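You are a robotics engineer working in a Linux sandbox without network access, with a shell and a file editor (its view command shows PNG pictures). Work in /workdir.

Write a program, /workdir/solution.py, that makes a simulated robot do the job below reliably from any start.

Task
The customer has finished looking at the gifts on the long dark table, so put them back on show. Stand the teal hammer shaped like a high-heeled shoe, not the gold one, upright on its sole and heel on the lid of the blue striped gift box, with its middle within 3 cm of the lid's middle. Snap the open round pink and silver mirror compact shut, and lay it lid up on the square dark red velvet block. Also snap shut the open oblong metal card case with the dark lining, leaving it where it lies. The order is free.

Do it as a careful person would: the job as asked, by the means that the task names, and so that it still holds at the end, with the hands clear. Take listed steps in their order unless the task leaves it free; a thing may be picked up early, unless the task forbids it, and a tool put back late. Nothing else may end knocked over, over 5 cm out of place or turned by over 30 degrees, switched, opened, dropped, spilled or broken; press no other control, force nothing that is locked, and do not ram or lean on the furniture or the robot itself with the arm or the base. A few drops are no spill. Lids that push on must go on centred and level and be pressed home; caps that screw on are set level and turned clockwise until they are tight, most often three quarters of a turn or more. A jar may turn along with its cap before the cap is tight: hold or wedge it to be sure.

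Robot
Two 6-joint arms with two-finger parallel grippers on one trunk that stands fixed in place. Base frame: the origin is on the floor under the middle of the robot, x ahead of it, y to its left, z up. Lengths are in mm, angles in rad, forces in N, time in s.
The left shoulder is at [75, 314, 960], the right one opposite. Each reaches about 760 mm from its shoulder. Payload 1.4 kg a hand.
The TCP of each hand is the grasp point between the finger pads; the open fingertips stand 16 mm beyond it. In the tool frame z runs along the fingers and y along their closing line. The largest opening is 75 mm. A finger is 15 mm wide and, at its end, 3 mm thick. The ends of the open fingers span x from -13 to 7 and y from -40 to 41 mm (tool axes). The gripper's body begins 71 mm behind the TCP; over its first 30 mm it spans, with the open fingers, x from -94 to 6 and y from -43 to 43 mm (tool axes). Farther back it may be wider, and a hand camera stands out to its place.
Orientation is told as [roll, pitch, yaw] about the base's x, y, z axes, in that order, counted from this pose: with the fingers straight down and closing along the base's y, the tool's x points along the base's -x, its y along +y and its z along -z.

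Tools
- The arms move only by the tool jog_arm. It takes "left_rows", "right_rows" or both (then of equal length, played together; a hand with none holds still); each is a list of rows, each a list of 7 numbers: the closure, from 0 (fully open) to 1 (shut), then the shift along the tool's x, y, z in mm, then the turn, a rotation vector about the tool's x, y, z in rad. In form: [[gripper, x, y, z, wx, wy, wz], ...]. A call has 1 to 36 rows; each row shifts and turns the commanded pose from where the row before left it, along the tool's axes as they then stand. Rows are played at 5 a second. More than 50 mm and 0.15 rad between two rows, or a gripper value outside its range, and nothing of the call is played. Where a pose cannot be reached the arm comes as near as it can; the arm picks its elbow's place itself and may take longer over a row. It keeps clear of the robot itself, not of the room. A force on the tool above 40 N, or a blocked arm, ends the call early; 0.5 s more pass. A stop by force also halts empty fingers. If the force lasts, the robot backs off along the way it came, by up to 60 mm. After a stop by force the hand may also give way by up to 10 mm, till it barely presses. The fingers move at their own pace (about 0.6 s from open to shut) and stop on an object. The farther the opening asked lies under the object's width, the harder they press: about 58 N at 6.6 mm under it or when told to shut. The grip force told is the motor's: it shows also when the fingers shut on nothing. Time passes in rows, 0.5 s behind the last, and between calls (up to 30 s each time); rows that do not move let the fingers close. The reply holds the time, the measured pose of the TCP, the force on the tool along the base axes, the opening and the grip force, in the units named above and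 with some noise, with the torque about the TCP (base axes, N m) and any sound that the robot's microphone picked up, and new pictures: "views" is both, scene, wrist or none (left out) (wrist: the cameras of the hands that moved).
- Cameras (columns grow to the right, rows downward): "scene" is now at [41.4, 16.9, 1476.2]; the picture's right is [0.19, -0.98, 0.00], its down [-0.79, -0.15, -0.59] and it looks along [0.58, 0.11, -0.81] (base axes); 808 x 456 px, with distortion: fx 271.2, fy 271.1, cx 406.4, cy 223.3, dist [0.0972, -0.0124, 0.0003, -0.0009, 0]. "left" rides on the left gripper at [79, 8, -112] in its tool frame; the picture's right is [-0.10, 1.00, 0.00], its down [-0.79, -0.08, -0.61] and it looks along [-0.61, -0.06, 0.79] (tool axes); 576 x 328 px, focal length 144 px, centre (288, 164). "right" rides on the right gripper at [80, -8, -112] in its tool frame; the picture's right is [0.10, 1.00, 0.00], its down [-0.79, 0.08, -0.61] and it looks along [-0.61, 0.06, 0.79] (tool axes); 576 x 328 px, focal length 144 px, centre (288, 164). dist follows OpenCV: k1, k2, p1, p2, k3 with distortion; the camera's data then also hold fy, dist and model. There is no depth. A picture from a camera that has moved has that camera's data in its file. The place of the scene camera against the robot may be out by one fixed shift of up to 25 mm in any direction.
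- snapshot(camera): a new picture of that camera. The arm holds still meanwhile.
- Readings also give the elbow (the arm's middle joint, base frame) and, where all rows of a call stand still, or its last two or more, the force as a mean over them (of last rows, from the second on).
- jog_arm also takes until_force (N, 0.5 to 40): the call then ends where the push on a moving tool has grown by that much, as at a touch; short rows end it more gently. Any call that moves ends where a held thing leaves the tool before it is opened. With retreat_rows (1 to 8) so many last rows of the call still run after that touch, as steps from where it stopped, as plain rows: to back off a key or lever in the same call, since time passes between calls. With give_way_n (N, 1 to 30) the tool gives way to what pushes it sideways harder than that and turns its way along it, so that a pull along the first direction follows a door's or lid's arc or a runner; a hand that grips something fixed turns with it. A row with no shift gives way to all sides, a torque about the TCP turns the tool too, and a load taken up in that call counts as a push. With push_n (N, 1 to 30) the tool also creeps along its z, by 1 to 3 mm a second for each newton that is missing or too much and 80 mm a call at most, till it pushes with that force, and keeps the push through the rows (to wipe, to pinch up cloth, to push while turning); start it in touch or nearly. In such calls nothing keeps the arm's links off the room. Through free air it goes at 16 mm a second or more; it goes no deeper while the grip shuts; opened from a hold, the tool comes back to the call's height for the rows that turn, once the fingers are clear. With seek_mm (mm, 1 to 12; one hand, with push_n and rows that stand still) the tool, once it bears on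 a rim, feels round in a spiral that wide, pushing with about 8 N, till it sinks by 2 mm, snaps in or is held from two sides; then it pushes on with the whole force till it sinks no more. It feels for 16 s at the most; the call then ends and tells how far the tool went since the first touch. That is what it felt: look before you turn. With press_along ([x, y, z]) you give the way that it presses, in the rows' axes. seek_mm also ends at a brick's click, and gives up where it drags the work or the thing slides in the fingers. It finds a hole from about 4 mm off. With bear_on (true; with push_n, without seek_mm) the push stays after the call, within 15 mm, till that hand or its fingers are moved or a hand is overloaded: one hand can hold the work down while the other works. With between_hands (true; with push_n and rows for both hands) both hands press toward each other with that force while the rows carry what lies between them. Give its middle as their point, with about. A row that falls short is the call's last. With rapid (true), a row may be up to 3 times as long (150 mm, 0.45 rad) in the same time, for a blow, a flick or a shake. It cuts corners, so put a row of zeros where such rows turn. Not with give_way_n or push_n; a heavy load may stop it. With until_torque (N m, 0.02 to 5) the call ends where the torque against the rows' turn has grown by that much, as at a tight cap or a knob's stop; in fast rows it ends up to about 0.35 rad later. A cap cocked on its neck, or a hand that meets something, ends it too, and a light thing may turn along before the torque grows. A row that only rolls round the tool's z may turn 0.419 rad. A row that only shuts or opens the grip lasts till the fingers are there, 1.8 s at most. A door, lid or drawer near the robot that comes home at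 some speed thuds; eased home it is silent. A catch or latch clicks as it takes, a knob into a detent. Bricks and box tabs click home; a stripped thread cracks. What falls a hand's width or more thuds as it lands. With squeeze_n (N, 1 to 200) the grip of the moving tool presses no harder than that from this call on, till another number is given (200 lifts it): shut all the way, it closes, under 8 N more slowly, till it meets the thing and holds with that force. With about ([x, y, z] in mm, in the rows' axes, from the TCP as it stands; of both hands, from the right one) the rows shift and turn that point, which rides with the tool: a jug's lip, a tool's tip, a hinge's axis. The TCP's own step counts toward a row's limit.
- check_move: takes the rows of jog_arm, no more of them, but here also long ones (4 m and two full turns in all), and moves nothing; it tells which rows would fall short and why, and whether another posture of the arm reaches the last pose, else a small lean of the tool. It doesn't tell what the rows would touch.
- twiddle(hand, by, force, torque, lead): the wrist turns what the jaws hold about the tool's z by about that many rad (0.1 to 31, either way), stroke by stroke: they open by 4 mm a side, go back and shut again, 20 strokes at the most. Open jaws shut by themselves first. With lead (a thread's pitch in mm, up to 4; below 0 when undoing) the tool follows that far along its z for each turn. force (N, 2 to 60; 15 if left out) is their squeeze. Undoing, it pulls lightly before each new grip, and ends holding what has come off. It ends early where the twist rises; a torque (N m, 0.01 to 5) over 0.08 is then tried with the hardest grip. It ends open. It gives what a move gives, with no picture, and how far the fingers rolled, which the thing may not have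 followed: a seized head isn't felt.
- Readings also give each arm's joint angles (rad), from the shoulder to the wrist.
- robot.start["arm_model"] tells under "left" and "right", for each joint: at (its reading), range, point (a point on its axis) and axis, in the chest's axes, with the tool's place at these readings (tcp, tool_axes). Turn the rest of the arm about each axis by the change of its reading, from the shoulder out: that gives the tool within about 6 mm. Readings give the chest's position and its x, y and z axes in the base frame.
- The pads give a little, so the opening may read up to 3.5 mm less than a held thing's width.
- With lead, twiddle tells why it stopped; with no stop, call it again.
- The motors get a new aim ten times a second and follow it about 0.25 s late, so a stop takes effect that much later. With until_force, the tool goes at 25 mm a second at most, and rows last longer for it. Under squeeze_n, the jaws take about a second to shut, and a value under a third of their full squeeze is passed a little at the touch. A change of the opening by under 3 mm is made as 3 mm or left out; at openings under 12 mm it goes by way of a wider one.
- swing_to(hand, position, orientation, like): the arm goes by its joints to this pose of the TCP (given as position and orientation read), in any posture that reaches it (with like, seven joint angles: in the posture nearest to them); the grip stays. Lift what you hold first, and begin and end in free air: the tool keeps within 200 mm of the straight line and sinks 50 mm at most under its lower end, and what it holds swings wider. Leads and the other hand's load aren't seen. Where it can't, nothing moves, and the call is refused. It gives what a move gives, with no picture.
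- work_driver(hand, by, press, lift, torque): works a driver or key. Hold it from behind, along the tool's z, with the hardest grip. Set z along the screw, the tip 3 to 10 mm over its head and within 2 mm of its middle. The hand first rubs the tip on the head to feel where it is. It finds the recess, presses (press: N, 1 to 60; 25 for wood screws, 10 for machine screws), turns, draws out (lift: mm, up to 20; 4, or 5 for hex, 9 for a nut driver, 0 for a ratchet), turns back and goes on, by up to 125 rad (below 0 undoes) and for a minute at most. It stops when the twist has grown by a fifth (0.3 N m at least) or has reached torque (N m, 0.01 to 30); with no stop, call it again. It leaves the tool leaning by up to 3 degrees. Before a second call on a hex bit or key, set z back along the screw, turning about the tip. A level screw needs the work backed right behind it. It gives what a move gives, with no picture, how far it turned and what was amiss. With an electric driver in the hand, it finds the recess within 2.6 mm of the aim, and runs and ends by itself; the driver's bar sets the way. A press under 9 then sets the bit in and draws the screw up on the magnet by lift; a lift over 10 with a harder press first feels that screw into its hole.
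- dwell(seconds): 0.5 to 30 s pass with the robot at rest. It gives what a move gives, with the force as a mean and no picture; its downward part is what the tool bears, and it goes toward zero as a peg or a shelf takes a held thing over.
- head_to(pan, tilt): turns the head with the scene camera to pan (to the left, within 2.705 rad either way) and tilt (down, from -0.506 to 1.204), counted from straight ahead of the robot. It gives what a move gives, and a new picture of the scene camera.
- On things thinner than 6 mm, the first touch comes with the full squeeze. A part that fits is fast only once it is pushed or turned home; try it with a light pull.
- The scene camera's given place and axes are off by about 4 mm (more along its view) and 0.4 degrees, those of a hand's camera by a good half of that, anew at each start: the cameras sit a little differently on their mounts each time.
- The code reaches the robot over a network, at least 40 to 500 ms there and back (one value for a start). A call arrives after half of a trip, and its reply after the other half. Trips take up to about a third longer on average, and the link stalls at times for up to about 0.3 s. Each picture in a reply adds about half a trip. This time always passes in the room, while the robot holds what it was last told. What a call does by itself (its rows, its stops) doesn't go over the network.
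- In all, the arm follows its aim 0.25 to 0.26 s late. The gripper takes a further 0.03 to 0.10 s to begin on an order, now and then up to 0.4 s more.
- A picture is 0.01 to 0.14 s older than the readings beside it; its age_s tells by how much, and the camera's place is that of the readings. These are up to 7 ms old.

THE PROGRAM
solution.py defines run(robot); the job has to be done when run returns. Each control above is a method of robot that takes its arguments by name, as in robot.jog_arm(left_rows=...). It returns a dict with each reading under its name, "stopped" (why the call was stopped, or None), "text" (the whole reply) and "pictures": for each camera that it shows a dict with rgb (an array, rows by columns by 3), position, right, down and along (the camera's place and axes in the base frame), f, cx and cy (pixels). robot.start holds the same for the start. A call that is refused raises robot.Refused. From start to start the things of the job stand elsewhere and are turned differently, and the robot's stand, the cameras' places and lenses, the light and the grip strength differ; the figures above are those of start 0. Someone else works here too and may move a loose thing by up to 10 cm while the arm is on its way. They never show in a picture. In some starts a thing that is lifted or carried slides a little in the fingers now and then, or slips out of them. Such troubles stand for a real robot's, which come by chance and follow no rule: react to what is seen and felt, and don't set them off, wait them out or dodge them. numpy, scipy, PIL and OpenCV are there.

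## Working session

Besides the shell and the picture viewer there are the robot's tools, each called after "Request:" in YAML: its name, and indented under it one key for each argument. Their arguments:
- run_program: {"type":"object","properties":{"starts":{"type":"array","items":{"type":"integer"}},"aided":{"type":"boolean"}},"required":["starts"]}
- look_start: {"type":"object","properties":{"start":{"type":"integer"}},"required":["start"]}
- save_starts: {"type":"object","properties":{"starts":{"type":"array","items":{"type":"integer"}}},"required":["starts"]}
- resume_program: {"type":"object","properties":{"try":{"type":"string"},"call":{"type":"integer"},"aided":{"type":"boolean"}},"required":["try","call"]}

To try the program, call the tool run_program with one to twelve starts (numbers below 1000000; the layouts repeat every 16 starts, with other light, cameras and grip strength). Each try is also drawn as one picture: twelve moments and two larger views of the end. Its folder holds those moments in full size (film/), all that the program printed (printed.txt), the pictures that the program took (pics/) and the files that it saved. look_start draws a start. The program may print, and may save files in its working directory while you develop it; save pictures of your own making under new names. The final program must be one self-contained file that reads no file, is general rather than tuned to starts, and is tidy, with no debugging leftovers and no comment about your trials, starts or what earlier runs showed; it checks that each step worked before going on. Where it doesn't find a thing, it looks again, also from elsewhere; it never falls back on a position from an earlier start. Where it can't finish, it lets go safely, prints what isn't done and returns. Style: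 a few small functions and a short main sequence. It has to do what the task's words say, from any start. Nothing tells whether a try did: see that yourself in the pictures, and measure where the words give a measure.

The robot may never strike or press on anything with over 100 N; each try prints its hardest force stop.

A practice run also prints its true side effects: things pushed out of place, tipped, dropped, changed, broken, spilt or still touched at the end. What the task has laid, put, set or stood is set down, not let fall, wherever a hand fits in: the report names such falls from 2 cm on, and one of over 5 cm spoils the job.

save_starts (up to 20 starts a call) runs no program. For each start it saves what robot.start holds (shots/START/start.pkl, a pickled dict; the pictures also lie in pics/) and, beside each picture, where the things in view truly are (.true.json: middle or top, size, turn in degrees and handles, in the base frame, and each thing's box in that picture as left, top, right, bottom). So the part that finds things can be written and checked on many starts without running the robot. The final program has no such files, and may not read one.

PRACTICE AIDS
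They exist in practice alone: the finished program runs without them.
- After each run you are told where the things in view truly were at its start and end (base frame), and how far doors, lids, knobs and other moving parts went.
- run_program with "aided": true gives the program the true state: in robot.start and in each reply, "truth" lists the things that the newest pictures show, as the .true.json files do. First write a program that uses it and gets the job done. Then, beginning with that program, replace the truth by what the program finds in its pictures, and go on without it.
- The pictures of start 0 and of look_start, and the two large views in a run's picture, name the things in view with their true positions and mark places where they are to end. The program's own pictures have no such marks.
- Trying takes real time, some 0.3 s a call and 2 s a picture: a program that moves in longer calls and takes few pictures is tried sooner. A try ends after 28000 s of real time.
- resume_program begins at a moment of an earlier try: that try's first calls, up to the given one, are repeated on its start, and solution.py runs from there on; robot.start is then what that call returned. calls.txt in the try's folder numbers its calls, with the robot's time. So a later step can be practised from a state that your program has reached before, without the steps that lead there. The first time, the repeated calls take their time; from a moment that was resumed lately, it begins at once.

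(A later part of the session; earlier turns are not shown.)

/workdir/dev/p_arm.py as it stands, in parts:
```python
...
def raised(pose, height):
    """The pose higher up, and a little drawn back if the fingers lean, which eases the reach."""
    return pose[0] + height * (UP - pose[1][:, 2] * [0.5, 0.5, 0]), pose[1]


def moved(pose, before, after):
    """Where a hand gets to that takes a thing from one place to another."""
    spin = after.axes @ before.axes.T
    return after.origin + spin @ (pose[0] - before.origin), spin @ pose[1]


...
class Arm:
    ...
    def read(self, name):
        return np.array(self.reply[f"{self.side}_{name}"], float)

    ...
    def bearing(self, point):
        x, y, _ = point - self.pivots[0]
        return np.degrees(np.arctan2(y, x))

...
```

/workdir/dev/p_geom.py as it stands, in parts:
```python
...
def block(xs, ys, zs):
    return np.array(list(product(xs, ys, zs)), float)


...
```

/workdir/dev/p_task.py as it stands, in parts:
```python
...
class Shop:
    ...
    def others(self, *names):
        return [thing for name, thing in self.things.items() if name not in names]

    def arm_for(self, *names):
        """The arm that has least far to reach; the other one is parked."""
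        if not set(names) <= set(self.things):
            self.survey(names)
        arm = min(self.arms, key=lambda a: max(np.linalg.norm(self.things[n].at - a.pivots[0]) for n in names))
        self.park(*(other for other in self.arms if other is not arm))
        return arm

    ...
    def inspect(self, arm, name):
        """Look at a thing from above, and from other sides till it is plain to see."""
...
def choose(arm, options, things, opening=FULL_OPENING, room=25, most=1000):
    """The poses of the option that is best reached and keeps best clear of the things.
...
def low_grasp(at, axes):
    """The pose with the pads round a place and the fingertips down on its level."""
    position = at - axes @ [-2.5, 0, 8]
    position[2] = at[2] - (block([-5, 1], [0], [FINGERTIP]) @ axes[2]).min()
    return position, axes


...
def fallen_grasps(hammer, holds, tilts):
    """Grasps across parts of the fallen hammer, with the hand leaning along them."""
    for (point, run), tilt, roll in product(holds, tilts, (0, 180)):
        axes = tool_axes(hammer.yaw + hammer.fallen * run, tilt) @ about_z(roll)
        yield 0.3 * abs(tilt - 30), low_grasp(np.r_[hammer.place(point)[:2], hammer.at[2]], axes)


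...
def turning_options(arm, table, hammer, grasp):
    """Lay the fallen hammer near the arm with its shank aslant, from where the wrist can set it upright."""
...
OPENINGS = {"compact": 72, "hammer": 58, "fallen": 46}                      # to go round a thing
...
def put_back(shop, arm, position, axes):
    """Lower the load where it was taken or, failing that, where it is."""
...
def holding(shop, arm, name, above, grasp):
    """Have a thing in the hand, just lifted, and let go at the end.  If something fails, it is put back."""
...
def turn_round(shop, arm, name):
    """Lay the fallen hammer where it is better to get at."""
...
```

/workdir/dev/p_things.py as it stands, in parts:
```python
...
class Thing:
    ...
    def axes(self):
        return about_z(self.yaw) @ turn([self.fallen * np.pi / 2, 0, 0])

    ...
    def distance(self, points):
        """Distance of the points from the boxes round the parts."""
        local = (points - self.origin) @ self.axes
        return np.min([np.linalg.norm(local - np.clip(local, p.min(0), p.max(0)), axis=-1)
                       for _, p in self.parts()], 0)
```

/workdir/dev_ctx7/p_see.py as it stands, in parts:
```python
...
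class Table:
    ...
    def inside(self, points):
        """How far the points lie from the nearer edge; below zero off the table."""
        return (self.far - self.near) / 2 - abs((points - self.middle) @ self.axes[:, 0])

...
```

```bash
cd /workdir/dev && cat p_task.py
```

```text
# ---------------------------------------------------------------- keeping track

SOUGHT = {"box": "blue box", "white box": "white box", "other white box": "white box", "hammer": "teal hammer",
          "gold hammer": "gold hammer", "block": "velvet block", "case": "case", "compact": "compact"}
GOALS = {"hammer": "box", "compact": "block"}
HEIGHTS = {"box": BOX_HEIGHT, "block": BLOCK_HEIGHT}
LEAST_FIT, GOOD_FIT, SURE_FIT = 0.3, 0.42, 0.55


def apart(one, other):
    return np.linalg.norm((one.at - other.at)[:2])


def perch(name, things):
    """A list with the thing as it would stand in the middle of its goal, if that is known."""
    goal = things.get(GOALS.get(name))
    return [Thing(SOUGHT[name], goal.at + HEIGHTS[GOALS[name]] * UP)] if goal else []


def borne(name, thing, things):
    """Whether a thing is on the table or has its goal under it."""
    goal = things.get(GOALS.get(name))
    return not (thing.perched and goal and goal.distance(thing.at) > 8)


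class Shop:
    """The robot and what it knows of the table."""

    def __init__(self, robot):
        self.robot = robot
        self.arms = [Arm(robot, side) for side in ("left", "right")]
        self.table, self.things = None, {}
        self.pressed = dict.fromkeys(HINGES, 0.0)   # for each lid; at 1 it is taken as latched

    def others(self, *names):
        return [thing for name, thing in self.things.items() if name not in names]

    def arm_for(self, *names):
        """The arm that has least far to reach; the other one is parked."""
        if not set(names) <= set(self.things):
            self.survey(names)
        arm = min(self.arms, key=lambda a: max(np.linalg.norm(self.things[n].at - a.pivots[0]) for n in names))
        self.park(*(other for other in self.arms if other is not arm))
        return arm

    def park(self, *arms):
        for arm in arms:
            side = np.sign(arm.pivots[0, 1])
            position = np.array([150, 600 * side, 1020])
            if np.linalg.norm(arm.position - position) > 40:
                arm.travel(position, tool_axes(72 * side, 12), self.others())

    def scan(self, picture):
        """The things that a head picture shows.  Each hides its part of it from the next."""
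        found, view = {}, View(picture, self.table)
        for name, kind in SOUGHT.items():
            guesses = Thing(kind, self.table.middle).states()
            if name in HINGES:
                guesses = guesses[:1] if self.pressed[name] >= 1 else [guesses[i] for i in (0, 2, -1)]
            lying = best(search(view, guess, (190, 740)) for guess in guesses)
            perched = [search(View(picture, self.table), guess, 50)
                       for spot in perch(name, self.things | found) for guess in spot.states()]
            thing = fittest([lying, *(thing for thing in perched if borne(name, thing, self.things | found))])
            if thing.fit > LEAST_FIT:
                found[name] = thing
                view = view.without(thing.solids(), 1)
        return found

    def survey(self, names):
        """Look round with the head, the arms out of the way, till the named things are found."""
        self.park(*self.arms)
        for pan in (0.1, 0.55, -0.4):
            picture = self.robot.head_to(pan=pan, tilt=0.95)["pictures"]["scene"]
            self.table = self.table or Table(View(picture))
            self.things = self.scan(picture) | self.things
            if set(names) <= set(self.things):
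                return
        raise Trouble("there is no sign of the " + " and the ".join(set(names) - set(self.things)))

    def look(self, arm, name):
        """A view from the hand, without the pale things that could be taken for the named one."""
        pale = [thing for thing in self.others(name) if KEY_COLOUR[thing.kind] in ("metal", "white")]
        return arm.look(self.table).without([solid for thing in pale for solid in thing.solids()])

    def spot(self, arm, name):
        """Look for a thing from where the hand is, first where it was last and then round about."""
        view, guess = self.look(arm, name), self.things[name]
        swivel = 30 if name == "box" else 180

        def find(place, reach):
            thing = best(search(view, state, reach, swivel) for state in place.states())
            return thing if borne(name, thing, self.things) else replace(thing, fit=0.0)
        found = find(guess, 30)
        if found.fit < (LEAST_FIT if guess.perched else SURE_FIT) or apart(found, guess) > 30:
            rivals = [found, find(replace(guess, at=np.r_[guess.at[:2], TABLE_TOP]), 130)]
            rivals += [find(spot, 70) for spot in perch(name, self.things) if apart(spot, guess) < 200]
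            found = fittest(rivals)
        if found.fit > GOOD_FIT and found.shown > 0.55 and name != "compact":
            found = arm.gauge_height(view, found)
        found = refine_turn(view, found)
        if found.fit > LEAST_FIT:
            self.things[name] = replace(found, close=True)
            self.spot_neighbours(view.without(found.solids(), 1), name)
        return found

    def spot_neighbours(self, view, name):
        """Place the things round one, its goal above all, by the same picture."""
        for other, thing in self.things.items():
            gap = apart(thing, self.things[name])
            if other != name and (gap < 60 if thing.close else gap < 200):
                better = refine(view, thing, 14 if thing.close else 30)
                if better.fit > GOOD_FIT and better.shown > 0.6:
                    self.things[other] = better

    def inspect(self, arm, name):
        """Look at a thing from above, and from other sides till it is plain to see."""
        for swing in np.roll((0, 0, -40, 40), arm.setbacks):
            guess = self.things[name]
            arm.travel(*choose(arm, look_options(arm, guess, swing), self.others())[0], self.others())
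            found = self.spot(arm, name)
            least = LEAST_FIT if found.perched else GOOD_FIT
            if found.fit > least and found.shown > 0.7 and np.linalg.norm(found.at - guess.at) < 45:
                return self.things[name]
        del self.things[name]
        raise Trouble(f"the {name} can't be made out")

    def check(self, arm, name, least=LEAST_FIT):
        """How far a thing stands, across the line of sight, from where it was last seen."""
        known = self.things[name]
        found = refine_across(self.look(arm, name), known)
        if found.fit < least or np.linalg.norm(found.at - known.at) > 18:
            raise Trouble(f"the {name} isn't where it was")
        return found.at - known.at


# ---------------------------------------------------------------- planning
# An option is (cost, poses): one way of doing a step, and how little it is liked.

def choose(arm, options, things, opening=FULL_OPENING, room=25, most=1000):
    """The poses of the option that is best reached and keeps best clear of the things.

    After repeated setbacks, options that are nearly as good get their turn.
    """
    costs, plans = zip(*options)
    positions, axes = (np.array([pose[i] for poses in plans for pose in poses]) for i in (0, 1))
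    costs = costs + arm.strain(positions, axes).reshape(len(plans), -1).max(1)
    costs += 8 * max(0, arm.setbacks - 1) * np.random.default_rng(arm.setbacks).random(len(plans))
    cheap = np.argsort(costs)[:60]
    index = np.arange(len(positions)).reshape(len(plans), -1)[cheap].ravel()
    gaps = arm.clearance(positions[index], axes[index], things, opening).reshape(len(cheap), -1).min(1)
    costs = costs[cheap] + 120 * ramp(gaps, room, 0) ** 2
    if costs.min() > most:
        raise Trouble("it is out of reach")
    return plans[cheap[costs.argmin()]]


def look_options(arm, thing, swing):
    tall = thing.bounds()[1][2]
    for aside, tilt, ahead, higher in product((-30, -15, 0, 15, 30), range(0, 50, 10), (10, 21), (0, 40, 80)):
        heading = arm.bearing(thing.at) + swing + aside
        axes = tool_axes(heading, tilt)
        sight = about_z(heading) @ [np.tan(np.radians(tilt + ahead)), 0, -1]
        camera = thing.middle - sight * (max(tall + 50, 115) + higher - tall / 2 + (axes @ CAMERA)[2])
        yield 0.2 * abs(aside) + 0.6 * tilt + 0.1 * (21 - ahead) + 0.12 * higher, [(camera - axes @ CAMERA, axes)]


def behind_lid(thing, angle, gap):
    """A point that is gap behind the lid when it is open by angle.

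    As the lid falls the point runs toward the hinge, so that a finger that follows it
    rubs downward and keeps the light thing from sliding away.
    """
    radius = -2 * HINGES[thing.kind][0] * (0.56 + 0.32 * (angle / LID_OPEN) ** 1.5)
    return thing.place(turn([0, -np.radians(angle), 0]) @ [radius, 0, LID_THICKNESS + gap] + HINGES[thing.kind])


def shutting_options(arm, thing):
    start = behind_lid(thing, LID_OPEN, 20)
    for aside, tilt in product(range(-75, 76, 15), range(0, 50, 8)):
        axes = tool_axes(arm.bearing(thing.at) + aside, tilt)
        tips = [start + 45 * UP, start, behind_lid(thing, 0, 0)]
        yield 0.1 * abs(aside) + 0.5 * tilt, [(tip - axes @ [-2, 0, FINGERTIP], axes) for tip in tips]


def carrying(grasp, down):
    return [raised(grasp, 50), grasp, raised(down, 42), down]


def inward_options(table, thing, lifted):
    """Low ways that take a load clear of its neighbours and of the table's edges before it is raised."""
    for shift in block(range(-120, 121, 20), range(-120, 121, 20), [0]):
        yield (0.1 * np.linalg.norm(shift) + 0.6 * max(0, 150 - table.inside(thing.at + shift)),
               [(lifted[0] + share * shift, lifted[1]) for share in (0.4, 0.7, 1)])


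def low_grasp(at, axes):
    """The pose with the pads round a place and the fingertips down on its level."""
    position = at - axes @ [-2.5, 0, 8]
    position[2] = at[2] - (block([-5, 1], [0], [FINGERTIP]) @ axes[2]).min()
    return position, axes


def compact_options(arm, compact, velvet):
    """Take the shut compact by its rim, clear of hinge and catch, and lay it clear of the loose corner."""
    def closes_along(heading, yaw):
        return ramp(abs(np.sin(np.radians(heading - yaw))), 0.8, 1)
    goal = velvet.place(np.array([-6, -6, BLOCK_HEIGHT]))
    for aside, goal_aside, tilt in product(range(-75, 76, 15), range(-30, 31, 15), range(0, 46, 5)):
        heading, goal_heading = arm.bearing(compact.at) + aside, arm.bearing(goal) + goal_aside
        yield (0.1 * abs(aside) + 0.1 * abs(goal_aside) + 0.4 * tilt + 20 * closes_along(heading, compact.yaw)
               + 16 * closes_along(goal_heading, velvet.yaw + 45),
               carrying(low_grasp(compact.at, tool_axes(heading, tilt)), low_grasp(goal, tool_axes(goal_heading, tilt))))


def fallen_grasps(hammer, holds, tilts):
    """Grasps across parts of the fallen hammer, with the hand leaning along them."""
    for (point, run), tilt, roll in product(holds, tilts, (0, 180)):
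        axes = tool_axes(hammer.yaw + hammer.fallen * run, tilt) @ about_z(roll)
        yield 0.3 * abs(tilt - 30), low_grasp(np.r_[hammer.place(point)[:2], hammer.at[2]], axes)


def hammer_options(hammer, box):
    """Take the hammer by its waist, or its shank if it has fallen, and stand it with heel and sole well on the lid."""
    if hammer.fallen:
        grasps = list(fallen_grasps(hammer, HOLDS[:1], range(15, 46, 5)))
    else:
        grasps = [(0.5 * abs(tilt - 36), (hammer.place(WAIST), tool_axes(hammer.yaw + side, tilt)))
                  for side, tilt in product((0, 180), range(0, 66, 6)) if side == 0 or tilt < 20]
    for across in range(0, 360, 5):
        placed = replace(hammer, yaw=box.yaw + across, fallen=0)
        placed.at = box.at + placed.axes @ [4, 0, BOX_HEIGHT]
        margin = (box.bounds()[1] - abs((placed.place(FEET) - box.at) @ box.axes))[:, :2].min()
        for cost, grasp in grasps if margin > 8 else []:
            yield cost + 0.1 * max(0, 26 - margin) ** 2, carrying(grasp, moved(grasp, hammer, placed))


def turning_options(arm, table, hammer, grasp):
    """Lay the fallen hammer near the arm with its shank aslant, from where the wrist can set it upright."""
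    for shift, spin in product(block(range(-160, 161, 40), range(-160, 161, 40), [0]), range(-100, 101, 20)):
        laid = replace(hammer, at=np.r_[(hammer.at + shift)[:2], TABLE_TOP], yaw=hammer.yaw + spin)
        slant = abs((laid.yaw + laid.fallen * HOLDS[0][1] - arm.bearing(laid.at) + 180) % 360 - 180)
        yield (0.5 * abs(slant - 80) + 0.2 * max(0, np.linalg.norm(laid.at - arm.pivots[0]) - 460)
               + 0.8 * max(0, 95 - table.inside(laid.at)) + 0.03 * np.linalg.norm(shift), [moved(grasp, hammer, laid)])


# ---------------------------------------------------------------- the steps
# A step first looks whether its work is done.  If not, it has one go at it.

OPENINGS = {"compact": 72, "hammer": 58, "fallen": 46}                      # to go round a thing
WIDTHS = {"compact": (49, 61), "hammer": (20, 34), "fallen": (1.5, 34)}     # what a sound grip reads


def shut(shop, name):
    """Fold a lid down with a fingertip and press it till its catch clicks."""
    arm = shop.arm_for(name)
    thing = shop.inspect(arm, name)
    if thing.lid > 0:
        shop.pressed[name] = 0
    elif shop.pressed[name] >= 1:
        return True
    above, behind, on_top = choose(arm, shutting_options(arm, thing), shop.others(name), opening=0)
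    arm.travel(*above, shop.others())
    shop.check(arm, name)
    arm.grip(0)
    arm.move(*behind)
    shop.check(arm, name, least=-0.1)   # the fingers may hide it by now
    arm.heard = ""
    for angle in np.arange(LID_OPEN, 10, -14):
        arm.glide(behind[0] + behind_lid(thing, angle, 3) - behind_lid(thing, LID_OPEN, 20), behind[1], 10, 0.9)
    touched = arm.touch_down(*on_top, beyond=14)
    if "click" not in arm.heard:
        if thing.lid == 0 and touched is not None:
            shop.pressed[name] += 0.5   # a lid that stays down when pressed twice has latched unheard
        raise Trouble("the catch doesn't click")
    shop.pressed[name], shop.things[name] = 1, replace(thing, lid=0.0)
    arm.withdraw()
    return False


def pick_up(shop, arm, name, above, grasp):
    """Come down on a thing, watching that it stays where it is, and lift it."""
    hold = "fallen" if shop.things[name].fallen else name
    arm.grip(OPENINGS[hold])
    arm.travel(*above, shop.others())
    shift = shop.check(arm, name)
    arm.move(*raised((grasp[0] + shift, grasp[1]), 22), within=4)
    shift = shop.check(arm, name)
    if hold != "hammer":
        arm.touch_down(grasp[0] + shift, grasp[1], beyond=10)
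        arm.glide(arm.position + 2 * UP, grasp[1])
    else:
        arm.move(grasp[0] + shift, grasp[1])
        shift = shop.check(arm, name)
        arm.move(grasp[0] + shift, grasp[1])
    arm.rise += grasp[0][2] - arm.position[2]
    arm.grip(0)
    if not WIDTHS[hold][0] < arm.read("width") < WIDTHS[hold][1]:
        arm.grip(OPENINGS[hold])
        raise Trouble(f"the {name} can't be gripped")
    thing = shop.things.pop(name)
    arm.load = [(thing.place(points) - grasp[0]) @ grasp[1] for _, points in thing.parts()]
    return thing


def set_down(shop, arm, goal, over, down):
    """Bring the load over its goal, wherever that is by now, and lower it till it is borne."""
    def follow(pose):
        spin = about_z((found.yaw - planned.yaw + 45) % 90 - 45)
        return found.at + spin @ (pose[0] - planned.at), spin @ pose[1]
    planned = found = shop.things[goal]
    for _ in range(3):
        arm.travel(*follow(over), shop.others())
        known, found = found, shop.spot(arm, goal)
        if apart(found, known) < 22 and found.fit > LEAST_FIT:
            if arm.touch_down(*follow(down), beyond=16) is None:
                break
            return
        if found.fit < GOOD_FIT:
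            break
    del shop.things[goal]
    raise Trouble(f"the {goal} isn't where it was")


def put_back(shop, arm, position, axes):
    """Lower the load where it was taken or, failing that, where it is."""
    try:
        arm.travel(position + max(50, arm.position[2] - position[2] + 20) * UP, axes, shop.others())
    except Trouble:
        position, axes = arm.position, arm.axes
    if arm.load:
        arm.touch_down(position, axes, beyond=250)


@contextmanager
def holding(shop, arm, name, above, grasp):
    """Have a thing in the hand, just lifted, and let go at the end.  If something fails, it is put back."""
    thing, spot, start = pick_up(shop, arm, name, above, grasp), perch(name, shop.things)[0], arm.position
    try:
        arm.move(start + 22 * UP, grasp[1], within=6)
        yield thing, (start + 22 * UP, grasp[1])
    except (Trouble, shop.robot.Refused):
        if arm.load:
            put_back(shop, arm, start, grasp[1])
        raise
    finally:
        spin = arm.axes @ grasp[1].T
        (x, _, _), (y, _, _), (_, side, _) = spin @ thing.axes
        thing = replace(thing, at=arm.position + spin @ (thing.at - grasp[0]), yaw=np.degrees(np.arctan2(y, x)),
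                        fallen=round(side))
        spot = (perch(name, shop.things) + [spot])[0]
        thing.at[2] = spot.at[2] if apart(thing, spot) < 50 else TABLE_TOP
        shop.things[name] = thing
        arm.let_go()


def carry(shop, arm, name, above, grasp, over, down):
    """Move a thing onto its goal."""
    with holding(shop, arm, name, above, grasp) as (thing, lifted):
        if not thing.perched:
            way = choose(arm, inward_options(shop.table, thing, lifted), shop.others(), arm.read("width"), room=55)
            arm.move(*way[-1], within=6)
        set_down(shop, arm, GOALS[name], over, down)


def turn_round(shop, arm, name):
    """Lay the fallen hammer where it is better to get at."""
    grasps = fallen_grasps(shop.things[name], HOLDS, range(-45, 46, 5))
    options = [(cost, [raised(grasp, 50), grasp]) for cost, grasp in grasps]
    above, grasp = choose(arm, options, shop.others(name), OPENINGS["fallen"])
    with holding(shop, arm, name, above, grasp) as (hammer, _):
        put_back(shop, arm, *choose(arm, turning_options(arm, shop.table, hammer, grasp), shop.others(), room=55)[0])


def lay_compact(shop, name):
    arm = shop.arm_for(name, "block")
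    if not shop.things["block"].close:
        shop.inspect(arm, "block")
    compact, velvet = shop.inspect(arm, name), shop.things["block"]
    if compact.lid > 0:
        shut(shop, name)
    elif compact.perched and apart(compact, velvet) < 24:
        return True
    else:
        carry(shop, arm, name, *choose(arm, compact_options(arm, compact, velvet), shop.others(name, "block")))
    return False


def stand_hammer(shop, name):
    arm = shop.arm_for(name, "box")
    if not shop.things["box"].close:
        shop.inspect(arm, "box")
    hammer, box = shop.inspect(arm, name), shop.things["box"]
    if hammer.perched and not hammer.fallen and apart(hammer, box) < 22:
        return True
    try:
        plan = choose(arm, hammer_options(hammer, box), shop.others(name), OPENINGS[name],
                      most=90 if hammer.fallen else 1000)
    except Trouble:
        if not hammer.fallen:
            raise
        turn_round(shop, arm, name)
    else:
        carry(shop, arm, name, *plan)
    return False


def recover(shop, name):
    """Get the hands clear after a setback.  After every third one the thing is searched for afresh."""
    for arm in shop.arms:
        arm.setbacks += 1
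        if arm.setbacks % 3 == 0:
            shop.things.pop(name, None)
        if arm.position[2] < TABLE_TOP + 150:
            with suppress(Trouble, shop.robot.Refused):
                arm.withdraw()


def persist(shop, step, name):
    """Repeat a step till it is seen to be done, and tell whether it ever was."""
    for arm in shop.arms:
        arm.setbacks = 0
    for _ in range(10):
        try:
            if step(shop, name):
                return True
        except (Trouble, shop.robot.Refused) as trouble:
            print(f"Setback with the {name}: {trouble}.")
            recover(shop, name)
    return False


JOBS = [(shut, "case", "shutting the card case"), (shut, "compact", "shutting the compact"),
        (lay_compact, "compact", "laying the compact on the velvet block"),
        (stand_hammer, "hammer", "standing the hammer on the gift box")]


def run(robot):
    shop = Shop(robot)
    for step, name, job in JOBS:
        if not persist(shop, step, name):
            print(f"Not done: {job}.")
    with suppress(Trouble, robot.Refused):
        shop.park(*shop.arms)
```

```bash
cd /workdir/dev && cp ../dev_ctx7/solution_031.py ../solution.py && cat f3.py f4.py f2.py f1.py lib.py d_log.py d_stress.py; nproc; ls /workdir /workdir/*/ | head -120
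```

```text
# f3.py : plans for a fallen hammer over many poses
from lib import *
from multiprocessing import Pool
S=load_parts('p_geom','p_things','p_see','p_arm','p_task')
L=load('030_start459');A={s:S.Arm(Fake(L[0][2]),s) for s in('left','right')}
lay=[((540,202),(522,503),(505,572),(601,-16)),((612,80),(572,263),(577,450),(593,-186)),((640,-66),(686,121),(605,304),(714,-361)),((660,80),(688,261),(625,450),(639,-123)),((640,162),(586,410),(605,532),(670,-131)),((627,80),(457,230),(592,450),(648,-266)),((540,220),(435,381),(505,590),(409,28)),((678,80),(541,379),(643,450),(687,-290)),((723,80),(573,205),(688,450),(698,-154))]
def one(seed):
    rng=np.random.default_rng(seed);b,h,g,v=lay[seed%len(lay)];P=lambda p:np.array([*p,760.])
    box=S.Thing('blue box',P(b),-90);others=[box,S.Thing('case',P(b)-[160,0,0],-90),S.Thing('gold hammer',P(g)),S.Thing('velvet block',P(v))]
    tab=S.Table.__new__(S.Table);tab.axes=np.eye(3);tab.near,tab.far=g[0]-170,g[0]+190;tab.middle=P((g[0]+10,0))
    while 1:
        s=rng.random();t=S.Thing('teal hammer',P(np.array(h)*s+np.array(b)*(1-s)+rng.normal(0,50,2)),rng.choice([rng.normal(-20,30),rng.uniform(-180,180)]),fallen=rng.choice([1,-1]))
        pts=np.vstack(t.solids())
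        if min(o.distance(pts).min() for o in others)>1 and tab.inside(t.at)>40: break
    log=[]
    for k in range(4):
        arm=min(A.values(),key=lambda a:max(np.linalg.norm(x.at-a.pivots[0]) for x in(t,box)));arm.load=[]
        desc='(%d %d y%d s%d %s)'%(*t.at[:2],wrap(t.yaw),t.fallen,arm.side[0])
        try: S.choose(arm,S.hammer_options(t,box),others,46,most=90);return k,log+[desc]
        except S.Trouble: pass
        try: above,grasp=S.choose(arm,[(c,[S.raised(x,50),x]) for c,x in S.fallen_grasps(t,S.HOLDS,range(-45,46,5))],others,46)
        except S.Trouble: return -1,log+[desc]
        gap=arm.clearance(grasp[0][None],grasp[1][None],others,46)[0]
        arm.load=[(t.place(p)-grasp[0])@grasp[1] for _,p in t.parts()]
        p,R=S.choose(arm,S.turning_options(arm,tab,t,grasp),others,room=55)[0];spin=R@grasp[1].T
        t=S.replace(t,at=p+spin@(t.at-grasp[0]),yaw=t.yaw+np.degrees(S.rotvec_of(spin)[2]));pts=np.vstack(t.solids())
        log.append(desc+' gap %d -> clear %d in %d'%(gap,min(o.distance(pts).min() for o in others),tab.inside(t.at)))
    return 9,log
if __name__=='__main__':
    with Pool(2) as p: R=p.map(one,range(int(sys.argv[1])),4)
    print(np.unique([r[0] for r in R],return_counts=True))
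    for i,(k,l) in enumerate(R):
        if k in(-1,9,3) or any(int(x.split('clear ')[1].split()[0])<20 or int(x.split('gap ')[1].split()[0])<8 for x in l if 'clear' in x): print(i,lay[i%len(lay)][0],k,*l[:3])
from lib import *
from multiprocessing import Pool
S=load_parts('p_geom','p_things','p_see','p_arm','p_task')
L=load('030_start459');a=S.Arm(Fake(L[0][2]),'left')
box=S.Thing('blue box',np.array([660,80,760.]),-90)
def one(k):
    side,slant,r=k;t=S.Thing('teal hammer',np.array([75+r,314,760.]),slant-45*side,fallen=side)
    costs,plans=zip(*S.hammer_options(t,box));P,A=(np.array([p[i] for q in plans for p in q]) for i in(0,1))
    return (costs+a.strain(P,A).reshape(len(plans),-1).max(1)).min()
SL=range(-180,180,15);RS=(400,440,480,520,560,620)
if __name__=='__main__':
  with Pool(2) as p:
    for side in(1,-1):
        print('side',side,' '.join('%4d'%s for s in SL))
        for r in RS: print('   %d'%r,' '.join('%4.0f'%c if np.isfinite(c) else '   .' for c in p.map(one,[(side,s,r) for s in SL])))
# f2.py : fallen and upright models on the pictures of the toppled hammer
from lib import *
import json,glob
S=load_parts('p_geom','p_things','p_see','p_arm','p_task')
def pic(p):
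    J=json.load(open(p[:-4]+'.json'));J['rgb']=cv2.imread(p)[...,::-1].copy();return J
ims=[]
for run,at,P in (('031_start515',(621,143),('198_scene','199_scene','200_scene')),('031_start518',(439,247),None)):
    D=f'../runs/{run}/pics/';sc=sorted(glob.glob(D+'*scene.png'));tab=S.Table(S.View(pic(sc[1])))
    for p in sc[2:5]:
        v=S.View(pic(p),tab);R=[S.search(v,S.Thing('teal hammer',tab.middle,fallen=f),(190,740)) for f in(0,1,-1)]
        print(p[-25:],*['| %s yaw %.0f %d %.2f'%((r.at[:2]-at).round(),wrap(r.yaw),r.score,r.fit) for r in R])
        r=S.best(R);ims.append(label(explain(S,v,r,200),'%d %.2f'%(r.fallen,r.fit)))
sheet(ims,2)
# reach for standing a fallen hammer on the box, by grip
from lib import *
from itertools import product
S=load_parts('p_geom','p_things','p_see','p_arm','p_task')
L=load('030_start459');A={s:S.Arm(Fake(L[0][2]),s) for s in('left','right')}
boxes=[(540,202),(540,183),(612,80),(640,-66),(660,80),(640,162),(627,80),(590,202),(540,220),(590,47),(590,17),(678,80),(590,89),(723,80)]
P=np.array([-19,0,37.]);h=S.unit(np.array([1,0,-1.]))
def grasp(side,phi,flip):
    up=np.array([0,side,0.]);z=np.sin(np.radians(phi))*h-np.cos(np.radians(phi))*up;x=-np.cos(np.radians(phi))*h-np.sin(np.radians(phi))*up
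    x=x*flip;return np.column_stack([x,np.cross(z,x),z])
for bx in boxes:
    box=S.Thing('blue box',np.array([*bx,760.]),-90);case=S.Thing('case',np.array([bx[0]-160,bx[1],760.]),-90);row=[]
    for side,flip in product((1,-1),(1,-1)):
        out=[]
        for name,a in A.items():
            O=[]
            for phi,across in product((15,25,35,45),range(0,360,5)):
                t=S.Thing('teal hammer',box.at+0,box.yaw+across);t.at=box.at+t.axes@[4,0,73]
                m=(box.bounds()[1]-abs((t.place(S.FEET)-box.at)@box.axes))[:,:2].min()
                if m>8: O.append((t.place(P),t.axes@grasp(side,phi,flip),phi,across,m))
            p,R=np.array([o[0] for o in O]),np.array([o[1] for o in O]);c=np.maximum(a.strain(p,R),a.strain(p+[0,0,42],R))
            g=a.clearance(p,R,[box,case],32);c=c+120*S.ramp(g,25,0)**2;j=c.argmin()
            out.append('%s %3.0f φ%d a%3d g%2.0f'%(name[0],c[j],O[j][2],O[j][3],g[j]) if np.isfinite(c[j]) else name[0]+' -'+' '*14)
        row.append(' '.join(out))
    print(bx,' | '.join(row))
import sys,types,os
D=os.path.dirname(os.path.abspath(__file__))
def load_parts(*names):
    m=types.ModuleType('sol');sys.modules['sol']=m
    for n in names: exec(compile(open(f'{D}/{n}.py').read(),f'{D}/{n}.py','exec'),m.__dict__)
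    return m
import numpy as np,cv2,pickle
def load(run): return pickle.load(open(f'/workdir/runs/{run}/log.pkl','rb'))
def true_things(S,entries):
    """truth entries (latest per thing) -> dict kind -> Thing"""
    T={}
    for t in entries:
        n=t['name'];c=np.array(t['centre'],float)
        if 'size' not in t: continue
        at=np.array([c[0],c[1],t['foot_top_z'][0]])
        if n=='shoe hammer': T.setdefault('h',[]).append(S.Thing('teal hammer',at,t['yaw']))
        if n=='stock box lid' and t['size'][0]==168: T['blue box']=S.Thing('blue box',at-[0,0,53],t['yaw'])
        if n=='velvet plinth': T['velvet block']=S.Thing('velvet block',at,t['yaw'])
        if n=='card case': T['case']=S.Thing('case',at,t['yaw'],100)
        if n=='mirror compact': T['compact']=S.Thing('compact',at,t['yaw']-90,100)
    for t in entries:
        if t['name']=='teal card case lid' and 'case' in T: T['case'].lid=round(t['now']) if t['now']>3 else 0
        if t['name']=='pink mirror compact lid' and 'compact' in T: T['compact'].lid=round(t['now']) if t['now']>3 else 0
    h=T.pop('h',[])
    if len(h)==2: T['teal hammer']=h[0];T['gold hammer']=h[1];h[1].kind='gold hammer'
    return T
def wrap(a,p=360): return (a+p/2)%p-p/2
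def picture(S,view,things,centre,half=110,n=220,cols=((0,255,0),(255,0,255),(0,255,255))):
    along=centre-view.at;d=np.linalg.norm(along);along=along/d
    right=S.unit(np.cross(view.axes[:,1],along));down=np.cross(along,right)
    g=np.linspace(-half,half,n);X,Y=np.meshgrid(g,g)
    P=centre+X[...,None]*right+Y[...,None]*down
    px=view.project(P).astype(np.float32)
    im=cv2.remap(view.rgb,px,None,cv2.INTER_CUBIC)[...,::-1];im=(255*(im/255)**.75).astype(np.uint8).copy()
    im[cv2.remap(view.free,px,None,cv2.INTER_NEAREST)==0,0]=120
    for t,c in zip(things,cols):
        for _,p in t.parts():
            q=t.place(p)-view.at;u=(np.c_[q@right,q@down]/np.maximum(q@along,5)[:,None]*d+half)/(2*half)*(n-1)
            cv2.polylines(im,[cv2.convexHull(np.int32(u*8))],True,c,1,cv2.LINE_AA,3)
    return im
def sheet(ims,cols,out='/workdir/v/a.png'):
    ims=list(ims)
    while len(ims)%cols: ims.append(ims[0]*0)
    cv2.imwrite(out,np.vstack([np.hstack(ims[i:i+cols]) for i in range(0,len(ims),cols)]))
def label(im,s):
    for j,l in enumerate(s.split('\n')): cv2.putText(im,l,(2,11+12*j),0,.38,(0,255,255),1,cv2.LINE_AA)
    return im
def truth_log(L):
    """list (per log entry) of accumulated truth entries"""
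    hs=[]
    for n,k,o in L:
        h=[t for t in o.get('truth',[]) if t['name']=='shoe hammer']
        if len(h)==2: hs=sorted(h,key=lambda t:t['centre'][1]);break
    def key(t):
        if t['name']=='shoe hammer' and hs: return 'h1' if np.linalg.norm(np.subtract(t['centre'],hs[1]['centre']))<25 else 'h0'
        return t['name']+str(t.get('size',[0])[0] if 'box' in t['name'] else '')
    T={}
    for n,k,o in L:
        for t in o.get('truth',[]): T.setdefault(key(t),t)
    out=[]
    for n,k,o in L:
        for t in o.get('truth',[]): T[key(t)]=t
        out.append([T[k] for k in sorted(T)])
    return out
class Fake:
    def __init__(s,start): s.start=start
    def jog_arm(s,**k): return s.o
def replay(S,run):
    """yields (i, arm, view, true things) for every hand picture, with the arm's skew learnt as in the run"""
    L=load(run);TL=truth_log(L);r=Fake(L[0][2])
    sc=[o['pictures']['scene'] for n,k,o in L[1:] if 'scene' in o.get('pictures',{})]
    tab=S.Table(S.View(sc[0]));A={s:S.Arm(r,s) for s in('left','right')}
    for i,(n,k,o) in enumerate(L):
        for side,a in A.items():
            if i and side in o.get('pictures',{}):
                r.o=o;a.reply=o;yield i,a,a.look(tab),true_things(S,TL[i])
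def explain(S,view,thing,n=230):
    """picture | picture with outlines | score per pixel"""
    P=S.Patch(view,thing,1,.6);sh=P.draw(thing);st=np.arange(-P.half,P.half+1)
    px=view.project(P.eye+P.ray(np.dstack(np.meshgrid(st,st)))).astype(np.float32)
    im=cv2.remap(view.rgb,px,None,cv2.INTER_CUBIC)[...,::-1];im=(255*(im/255)**.7).astype(np.uint8)
    c=lambda m:m[P.reach:-P.reach,P.reach:-P.reach]
    e=sum(c(P.maps[k])*m for k,m in sh.items());whole=sum(sh.values());e=e-c(P.spill)*(cv2.dilate(whole,P.halo)-whole)
    E=np.dstack([e*0,np.clip(e,0,1),np.clip(-e,0,1)])*255
    ys,xs=np.nonzero(whole);h=max(np.ptp(ys),np.ptp(xs))/2+18;M=np.array([[n/2/h,0,n/2-n/2/h*(xs.min()+xs.max())/2],[0,n/2/h,n/2-n/2/h*(ys.min()+ys.max())/2]])
    W=lambda a:cv2.warpAffine(a,M,(n,n))
    im=W(np.ascontiguousarray(im));o=im.copy()
    for k,m in sh.items(): cv2.drawContours(o,cv2.findContours(np.uint8(W(m)>.5),cv2.RETR_LIST,cv2.CHAIN_APPROX_NONE)[0],-1,(0,255,0) if k in('other','mirror','dark') else (255,0,255),1)
    return np.hstack([im,o,W(E.astype(np.uint8))])[::-1,::-1].copy()


# ---- development logging (not part of the final program)
import pickle, traceback
LOG, NOTES = [], []
class Rec:
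    def __init__(s, robot):
        s.r = robot; s.start = robot.start; s.Refused = robot.Refused; LOG.append(('start', {}, robot.start))
    def __getattr__(s, n):
        f = getattr(s.r, n)
        def g(**k):
            o = f(**k); LOG.append((n, k, o))
            odd = [str(v)[:90] for key, v in o.items() if 'reach' in key] + ([o['stopped']] if o.get('stopped') else []) + ([o['heard']] if o.get('heard') else [])
            if odd: note('  !', *odd)
            return o
        return g
_out = open('trace.txt', 'w')
def note(*a):
    _out.write('%d ' % (len(LOG) - 1) + ' '.join(str(np.round(x, 1)) if isinstance(x, (np.ndarray, float)) else str(x) for x in a) + '\n'); _out.flush()
def brief(t):
    return 'None' if t is None else '%s (%.0f %.0f %.0f) yaw %.0f lid %.0f fit %.2f shown %.2f' % (t.kind, *t.at, (t.yaw + 180) % 360 - 180, t.lid, t.fit, t.shown)
def _wrap(owner, name, after):
    f = owner[name] if isinstance(owner, dict) else getattr(owner, name)
    def g(*a, **k):
        r = f(*a, **k); after(r, *a, **k); return r
    if isinstance(owner, dict): owner[name] = g
    else: setattr(owner, name, g)
def _ht(axes):
    return 'h%.0f t%.0f' % (np.degrees(np.arctan2(-axes[0, 1], axes[1, 1])), np.degrees(np.arcsin(-axes[2, 0])))
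def _spot(r, shop, arm, name, *a, **k):
    NOTES.append((len(LOG) - 1, arm.side, name, r and dict(r.__dict__), dict(offsets=arm.offsets, rise=arm.rise, load=arm.load)))
    note('spot', name, brief(r), 'rise %.1f' % arm.rise)
_wrap(Shop, 'spot', _spot)
_wrap(Shop, 'check', lambda r, shop, arm, name, **k: note('check', name, r))
_wrap(Arm, 'touch_down', lambda r, arm, p, *a, **k: note('touch', r, arm.position - p, 'w', arm.read('width')))
_wrap(globals(), 'pick_up', lambda r, shop, arm, *a: note('picked', arm.read('width')))
_wrap(Shop, 'survey', lambda r, shop, *a, **k: [note('survey', brief(t)) for t in shop.things.values() if 'white' not in t.kind])
_wrap(globals(), 'choose', lambda r, *a, **k: len(r) > 1 and note('plan', *[f'{p.round(0)} {_ht(R)}' for p, R in r[1::2]]))
_wrap(Arm, 'move', lambda r, arm, p, R, *a, **k: np.linalg.norm(p - arm.position) < 8 or note('MISS', arm.side, p - arm.position))
Trouble.__init__ = lambda s, m: note('TROUBLE', m)
_run, _print = run, print
print = note
def run(robot):
    try:
        _run(Rec(robot))
    except Exception:
        note(traceback.format_exc()); _print(traceback.format_exc())
    finally:
        pickle.dump(LOG, open('log.pkl', 'wb')); pickle.dump(NOTES, open('notes.pkl', 'wb'))


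# ---- test only: cut first strokes short, and forget things in mid-job
import random
_cut, _shut, _behind, _touch, _recover, _carry = set(), shut, behind_lid, Arm.touch_down, recover, carry
def shut(shop, name):
    global behind_lid
    if name in _cut: return _shut(shop, name)
    _cut.add(name); stop = random.uniform(25, 70); note('cut at', stop)
    def fail(*a, **k): raise Trouble('forced')
    behind_lid = lambda t, a, g: _behind(t, max(a, stop) if g == 3 else a, g); Arm.touch_down = fail
    try: return _shut(shop, name)
    finally: behind_lid, Arm.touch_down = _behind, _touch
def recover(shop, name):
    _recover(shop, name)
    if random.random() < 0.5: shop.things.pop(name, None); note('forgot', name)
def carry(shop, arm, name, *a):
    _carry(shop, arm, name, *a); shop.things.pop(name, None); note('forgot', name)
JOBS[:2] = [(shut, n, j) for _, n, j in JOBS[:2]]
2
/workdir:
__pycache__
dev
dev_ctx2
dev_ctx5
dev_ctx7
pics
runs
shots
solution.py
start0
truth.py
v

/workdir/__pycache__/:
solution.cpython-313.pyc

/workdir/dev/:
b0.py
b1.py
b2.py
b3.py
b4.py
bench.pkl
c1.py
c2.py
c3.py
c4.py
calib.pkl
calib.py
calib2.py
cam.py
cams003.pkl
colstat.py
cs.py
d_log.py
d_stress.py
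data.py
db.py
dv.sh
e1.py
e2.py
e3.py
e4.py
ev.py
exp_base.py
f1.py
f2.py
f3.py
f4.py
hm.py
inh.py
kin.py
lay.py
lay2.py
layouts.pkl
lib.py
mk.sh
mont.py
mv.py
ortho.py
ortho2.py
ov.py
p_arm.py
p_geom.py
p_see.bak
p_see.py
p_see.v1
p_see.v3
p_see_old.py
p_task.py
p_things.py
reach.py
sl.py
sl2.py
t1.py
t10.py
t11.py
t12.py
t13.py
t2.py
t3.py
t4.py
t5.py
t6.py
t7.py
t8.py
t9.py
t_hand.py
t_head.py
t_tab.py
ti.py
tr.py
tune.py
tune2.py
u1.py
u10.py
u11.py
u12.py
u13.py
u14.py
u15.py
u16.py
u17.py
u18.py
u2.py
u3.py
u4.py
u5.py
u6.py
u7.py
u8.py
u9.py
vp.py
w.py
w2.py
x1.py
x2.py
x3.py
```

```bash
cd /workdir/dev && time python3 f4.py; cat ../runs/031_start515/printed.txt ../runs/031_start518/printed.txt; ls ../runs/031_start515 
```

```text
side 1 -180 -165 -150 -135 -120 -105  -90  -75  -60  -45  -30  -15    0   15   30   45   60   75   90  105  120  135  150  165
   400    .    .    .   64   20    5    0    0    1    .    .    .    .    .    .    .    8    0    0    2    5   19   59    .
   440    .    .    .    .    .   47    8    0    3    .    .    .    .    .    .    .   12    0    0    6   42    .    .    .
   480    .    .    .    .    .    .   97    7    5    .    .    .    .    .    .    .   15    0   10   77    .    .    .    .
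   520    .    .    .    .    .    .    .    .    9    .    .    .    .    .    .    .   18    6    .    .    .    .    .    .
   560    .    .    .    .    .    .    .    .   35    .    .    .    .    .    .    .   23  118    .    .    .    .    .    .
   620    .    .    .    .    .    .    .    .    .    .    .    .    .    .    .    .  112    .    .    .    .    .    .    .
side -1 -180 -165 -150 -135 -120 -105  -90  -75  -60  -45  -30  -15    0   15   30   45   60   75   90  105  120  135  150  165
   400    .    .   74   27    6    3    0    0    2   15   15   15   15   15   15   15    6    0    0    4   14   50    .    .
   440    .    .    .    .   62   10    1    0    4   15   15   15   15   15   15   15    9    0    5   25    .    .    .    .
   480    .    .    .    .    .   38   14    0    7   15   15   15   15   15   15   15   12    2   43   85    .    .    .    .
   520    .    .    .    .    .    .  122   14   10   15   15   15   15   15   15   15   15   56    .    .    .    .    .    .
   560    .    .    .    .    .    .    .    .   16   15   15   15   15   15   15   16   30    .    .    .    .    .    .    .
   620    .    .    .    .    .    .    .    .    .   33   17   16   16   17   20    .    .    .    .    .    .    .    .    .
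Setback with the hammer: it slipped out of the fingers.
Setback with the hammer: the hammer can't be made out.
Setback with the hammer: there is no sign of the hammer.
Setback with the hammer: there is no sign of the hammer.
Setback with the hammer: there is no sign of the hammer.
Setback with the hammer: there is no sign of the hammer.
Setback with the hammer: there is no sign of the hammer.
Setback with the hammer: there is no sign of the hammer.
Setback with the hammer: there is no sign of the hammer.
Setback with the hammer: there is no sign of the hammer.
Not done: standing the hammer on the gift box.
Setback with the hammer: it slipped out of the fingers.
Setback with the hammer: it slipped out of the fingers.
Setback with the hammer: the hammer can't be made out.
Setback with the hammer: there is no sign of the hammer.
Setback with the hammer: there is no sign of the hammer.
Setback with the hammer: there is no sign of the hammer.
Setback with the hammer: there is no sign of the hammer.
Setback with the hammer: there is no sign of the hammer.
Setback with the hammer: there is no sign of the hammer.
Setback with the hammer: there is no sign of the hammer.
Not done: standing the hammer on the gift box.
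calls.txt
film
film.png
pics
printed.txt
solution.py
real	0m35.526s
user	1m8.439s
sys	0m1.213s
```

```bash
cd /workdir/dev && python3 - <<'E'
s=open('p_task.py').read()
a=s.index('def turning_options');b=s.index('# ---------------------------------------------------------------- the steps')
s=s[:a]+'''def turning_options(shop, arm, hammer, grasp):
    """Lay the fallen hammer near the arm with its shank aslant, from where the wrist can set it upright."""
    places = np.r_[hammer.at[:2], TABLE_TOP] + block(range(-200, 201, 40), range(-240, 241, 40), [0])
    room = np.min([shop.table.inside(places)] + [thing.distance(places) for thing in shop.others()], 0)
    costs = (0.6 * np.maximum(0, 110 - room) + 0.03 * np.linalg.norm(places - hammer.at, axis=1)
             + 0.3 * np.maximum(0, np.linalg.norm(places - arm.pivots[0], axis=1) - 500))
    for (cost, place), slant in product(zip(costs, places), (-75, -62, 52, 64)):
        laid = replace(hammer, at=place, yaw=arm.bearing(place) + slant - hammer.fallen * HOLDS[0][1])
        yield cost, [moved(grasp, hammer, laid)]


'''+s[b:]
s=s.replace("turning_options(arm, shop.table, hammer, grasp)","turning_options(shop, arm, hammer, grasp)")
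open('p_task.py','w').write(s)
s=open('f3.py').read()
s=s.replace("S.turning_options(arm,tab,t,grasp)","S.turning_options(types.SimpleNamespace(table=tab,others=lambda:others),arm,t,grasp)")
open('f3.py','w').write(s)
E
time python3 f3.py 108
```

```text
(array([-1,  0,  1,  2,  9]), array([ 5, 34, 53,  7,  9]))
1 (612, 80) 1 (607 249 y91 s-1 l) gap 4 -> clear 52 in 120 (527 289 y107 s-1 l)
8 (723, 80) 9 (647 166 y-4 s1 l) gap 8 -> clear 99 in 89 (607 286 y5 s1 l) gap 60 -> clear 99 in 89 (607 286 y5 s1 l) gap 60 -> clear 99 in 89
11 (640, -66) -1 (713 19 y-35 s-1 l)
20 (640, -66) -1 (713 56 y-10 s1 l)
29 (640, -66) 9 (573 120 y123 s1 r) gap 0 -> clear 61 in 58 (493 120 y63 s1 r) gap 51 -> clear 61 in 58 (493 120 y63 s1 r) gap 51 -> clear 61 in 58
31 (640, 162) 9 (604 416 y63 s1 l) gap 33 -> clear 78 in 129 (564 376 y15 s1 l) gap 60 -> clear 78 in 129 (564 376 y15 s1 l) gap 60 -> clear 78 in 129
38 (640, -66) -1 (738 85 y-81 s1 l)
47 (640, -66) -1 (709 129 y-38 s-1 l)
56 (640, -66) -1 (689 159 y6 s1 l)
57 (660, 80) 9 (702 281 y-38 s1 l) gap 60 -> clear 57 in 127 (582 321 y9 s1 l) gap 60 -> clear 57 in 127 (582 321 y9 s1 l) gap 60 -> clear 57 in 127
72 (540, 202) 9 (585 390 y-6 s1 l) gap 60 -> clear 61 in 170 (505 390 y18 s1 l) gap 60 -> clear 61 in 170 (505 390 y18 s1 l) gap 60 -> clear 61 in 170
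80 (723, 80) 9 (591 143 y-55 s1 l) gap 50 -> clear 85 in 73 (591 303 y7 s1 l) gap 60 -> clear 85 in 73 (591 303 y7 s1 l) gap 60 -> clear 85 in 73
82 (612, 80) 9 (623 317 y-32 s-1 l) gap 56 -> clear 61 in 136 (543 317 y-14 s-1 l) gap 60 -> clear 61 in 136 (543 317 y-14 s-1 l) gap 60 -> clear 61 in 136
85 (640, 162) 1 (597 422 y-82 s1 l) gap 0 -> clear 51 in 82 (517 342 y-101 s1 l)
93 (660, 80) 9 (646 317 y58 s1 l) gap 40 -> clear 107 in 111 (566 277 y4 s1 l) gap 60 -> clear 107 in 111 (566 277 y4 s1 l) gap 60 -> clear 107 in 111
98 (723, 80) 9 (624 212 y-60 s-1 l) gap 20 -> clear 62 in 106 (624 292 y-30 s-1 l) gap 60 -> clear 62 in 106 (624 292 y-30 s-1 l) gap 60 -> clear 62 in 106
real	0m35.552s
user	1m9.785s
sys	0m0.400s
```

```bash
cd /workdir/dev && python3 - <<'E'
s=open('p_task.py').read()
s=s.replace("(-75, -62, 52, 64)","(-66, 66)")
s=s.replace('''        yield 0.3 * abs(tilt - 30), low_grasp(np.r_[hammer.place(point)[:2], hammer.at[2]], axes)
''','''        if axes[2, 0] < 0.6:    # else the gripper's body would meet the table
            yield 0.3 * abs(tilt - 30), low_grasp(np.r_[hammer.place(point)[:2], hammer.at[2]], axes)
''')
a=s.index('def turn_round');b=s.index('def lay_compact')
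s=s[:a]+'''def turn_round(shop, taker, name):
    """Lay the fallen hammer where the arm that is to stand it up can get at it."""
    arm = shop.arm_for(name)
    grasps = fallen_grasps(shop.inspect(arm, name), HOLDS, range(-45, 46, 5))
    options = [(cost, [raised(grasp, 50), grasp]) for cost, grasp in grasps]
    above, grasp = choose(arm, options, shop.others(name), OPENINGS["fallen"])
    with holding(shop, arm, name, above, grasp) as (hammer, _):
        put_back(shop, arm, *choose(arm, turning_options(shop, taker, hammer, grasp), shop.others(), room=55)[0])


'''+s[b:]
open('p_task.py','w').write(s)
s=open('f3.py').read()
s=s.replace("        try: above,grasp=","        taker=arm;arm=min(A.values(),key=lambda a:np.linalg.norm(t.at-a.pivots[0]));arm.load=[]\n        try: above,grasp=").replace("others=lambda:others),arm,t","others=lambda:others),taker,t")
open('f3.py','w').write(s)
E
time python3 f3.py 216
```

```text
multiprocessing.pool.RemoteTraceback: 
"""
Traceback (most recent call last):
  File "/workdir/dev/f3.py", line 26, in one
    p,R=S.choose(arm,S.turning_options(types.SimpleNamespace(table=tab,others=lambda:others),taker,t,grasp),others,room=55)[0];spin=R@grasp[1].T
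        ~~~~~~~~^^^^^^^^^^^^^^^^^^^^^^^^^^^^^^^^^^^^^^^^^^^^^^^^^^^^^^^^^^^^^^^^^^^^^^^^^^^^^^^^^^^^^^^^^^^^^^^^^^^^^^^^^^^
  File "/workdir/dev/p_task.py", line 155, in choose
    raise Trouble("it is out of reach")
sol.Trouble: it is out of reach
"""

The above exception was the direct cause of the following exception:

Traceback (most recent call last):
  File "/workdir/dev/f3.py", line 31, in <module>
    with Pool(2) as p: R=p.map(one,range(int(sys.argv[1])),4)
                         ~~~~~^^^^^^^^^^^^^^^^^^^^^^^^^^^^^^^
sol.Trouble: it is out of reach

real	0m55.818s
user	1m48.781s
sys	0m0.551s
```

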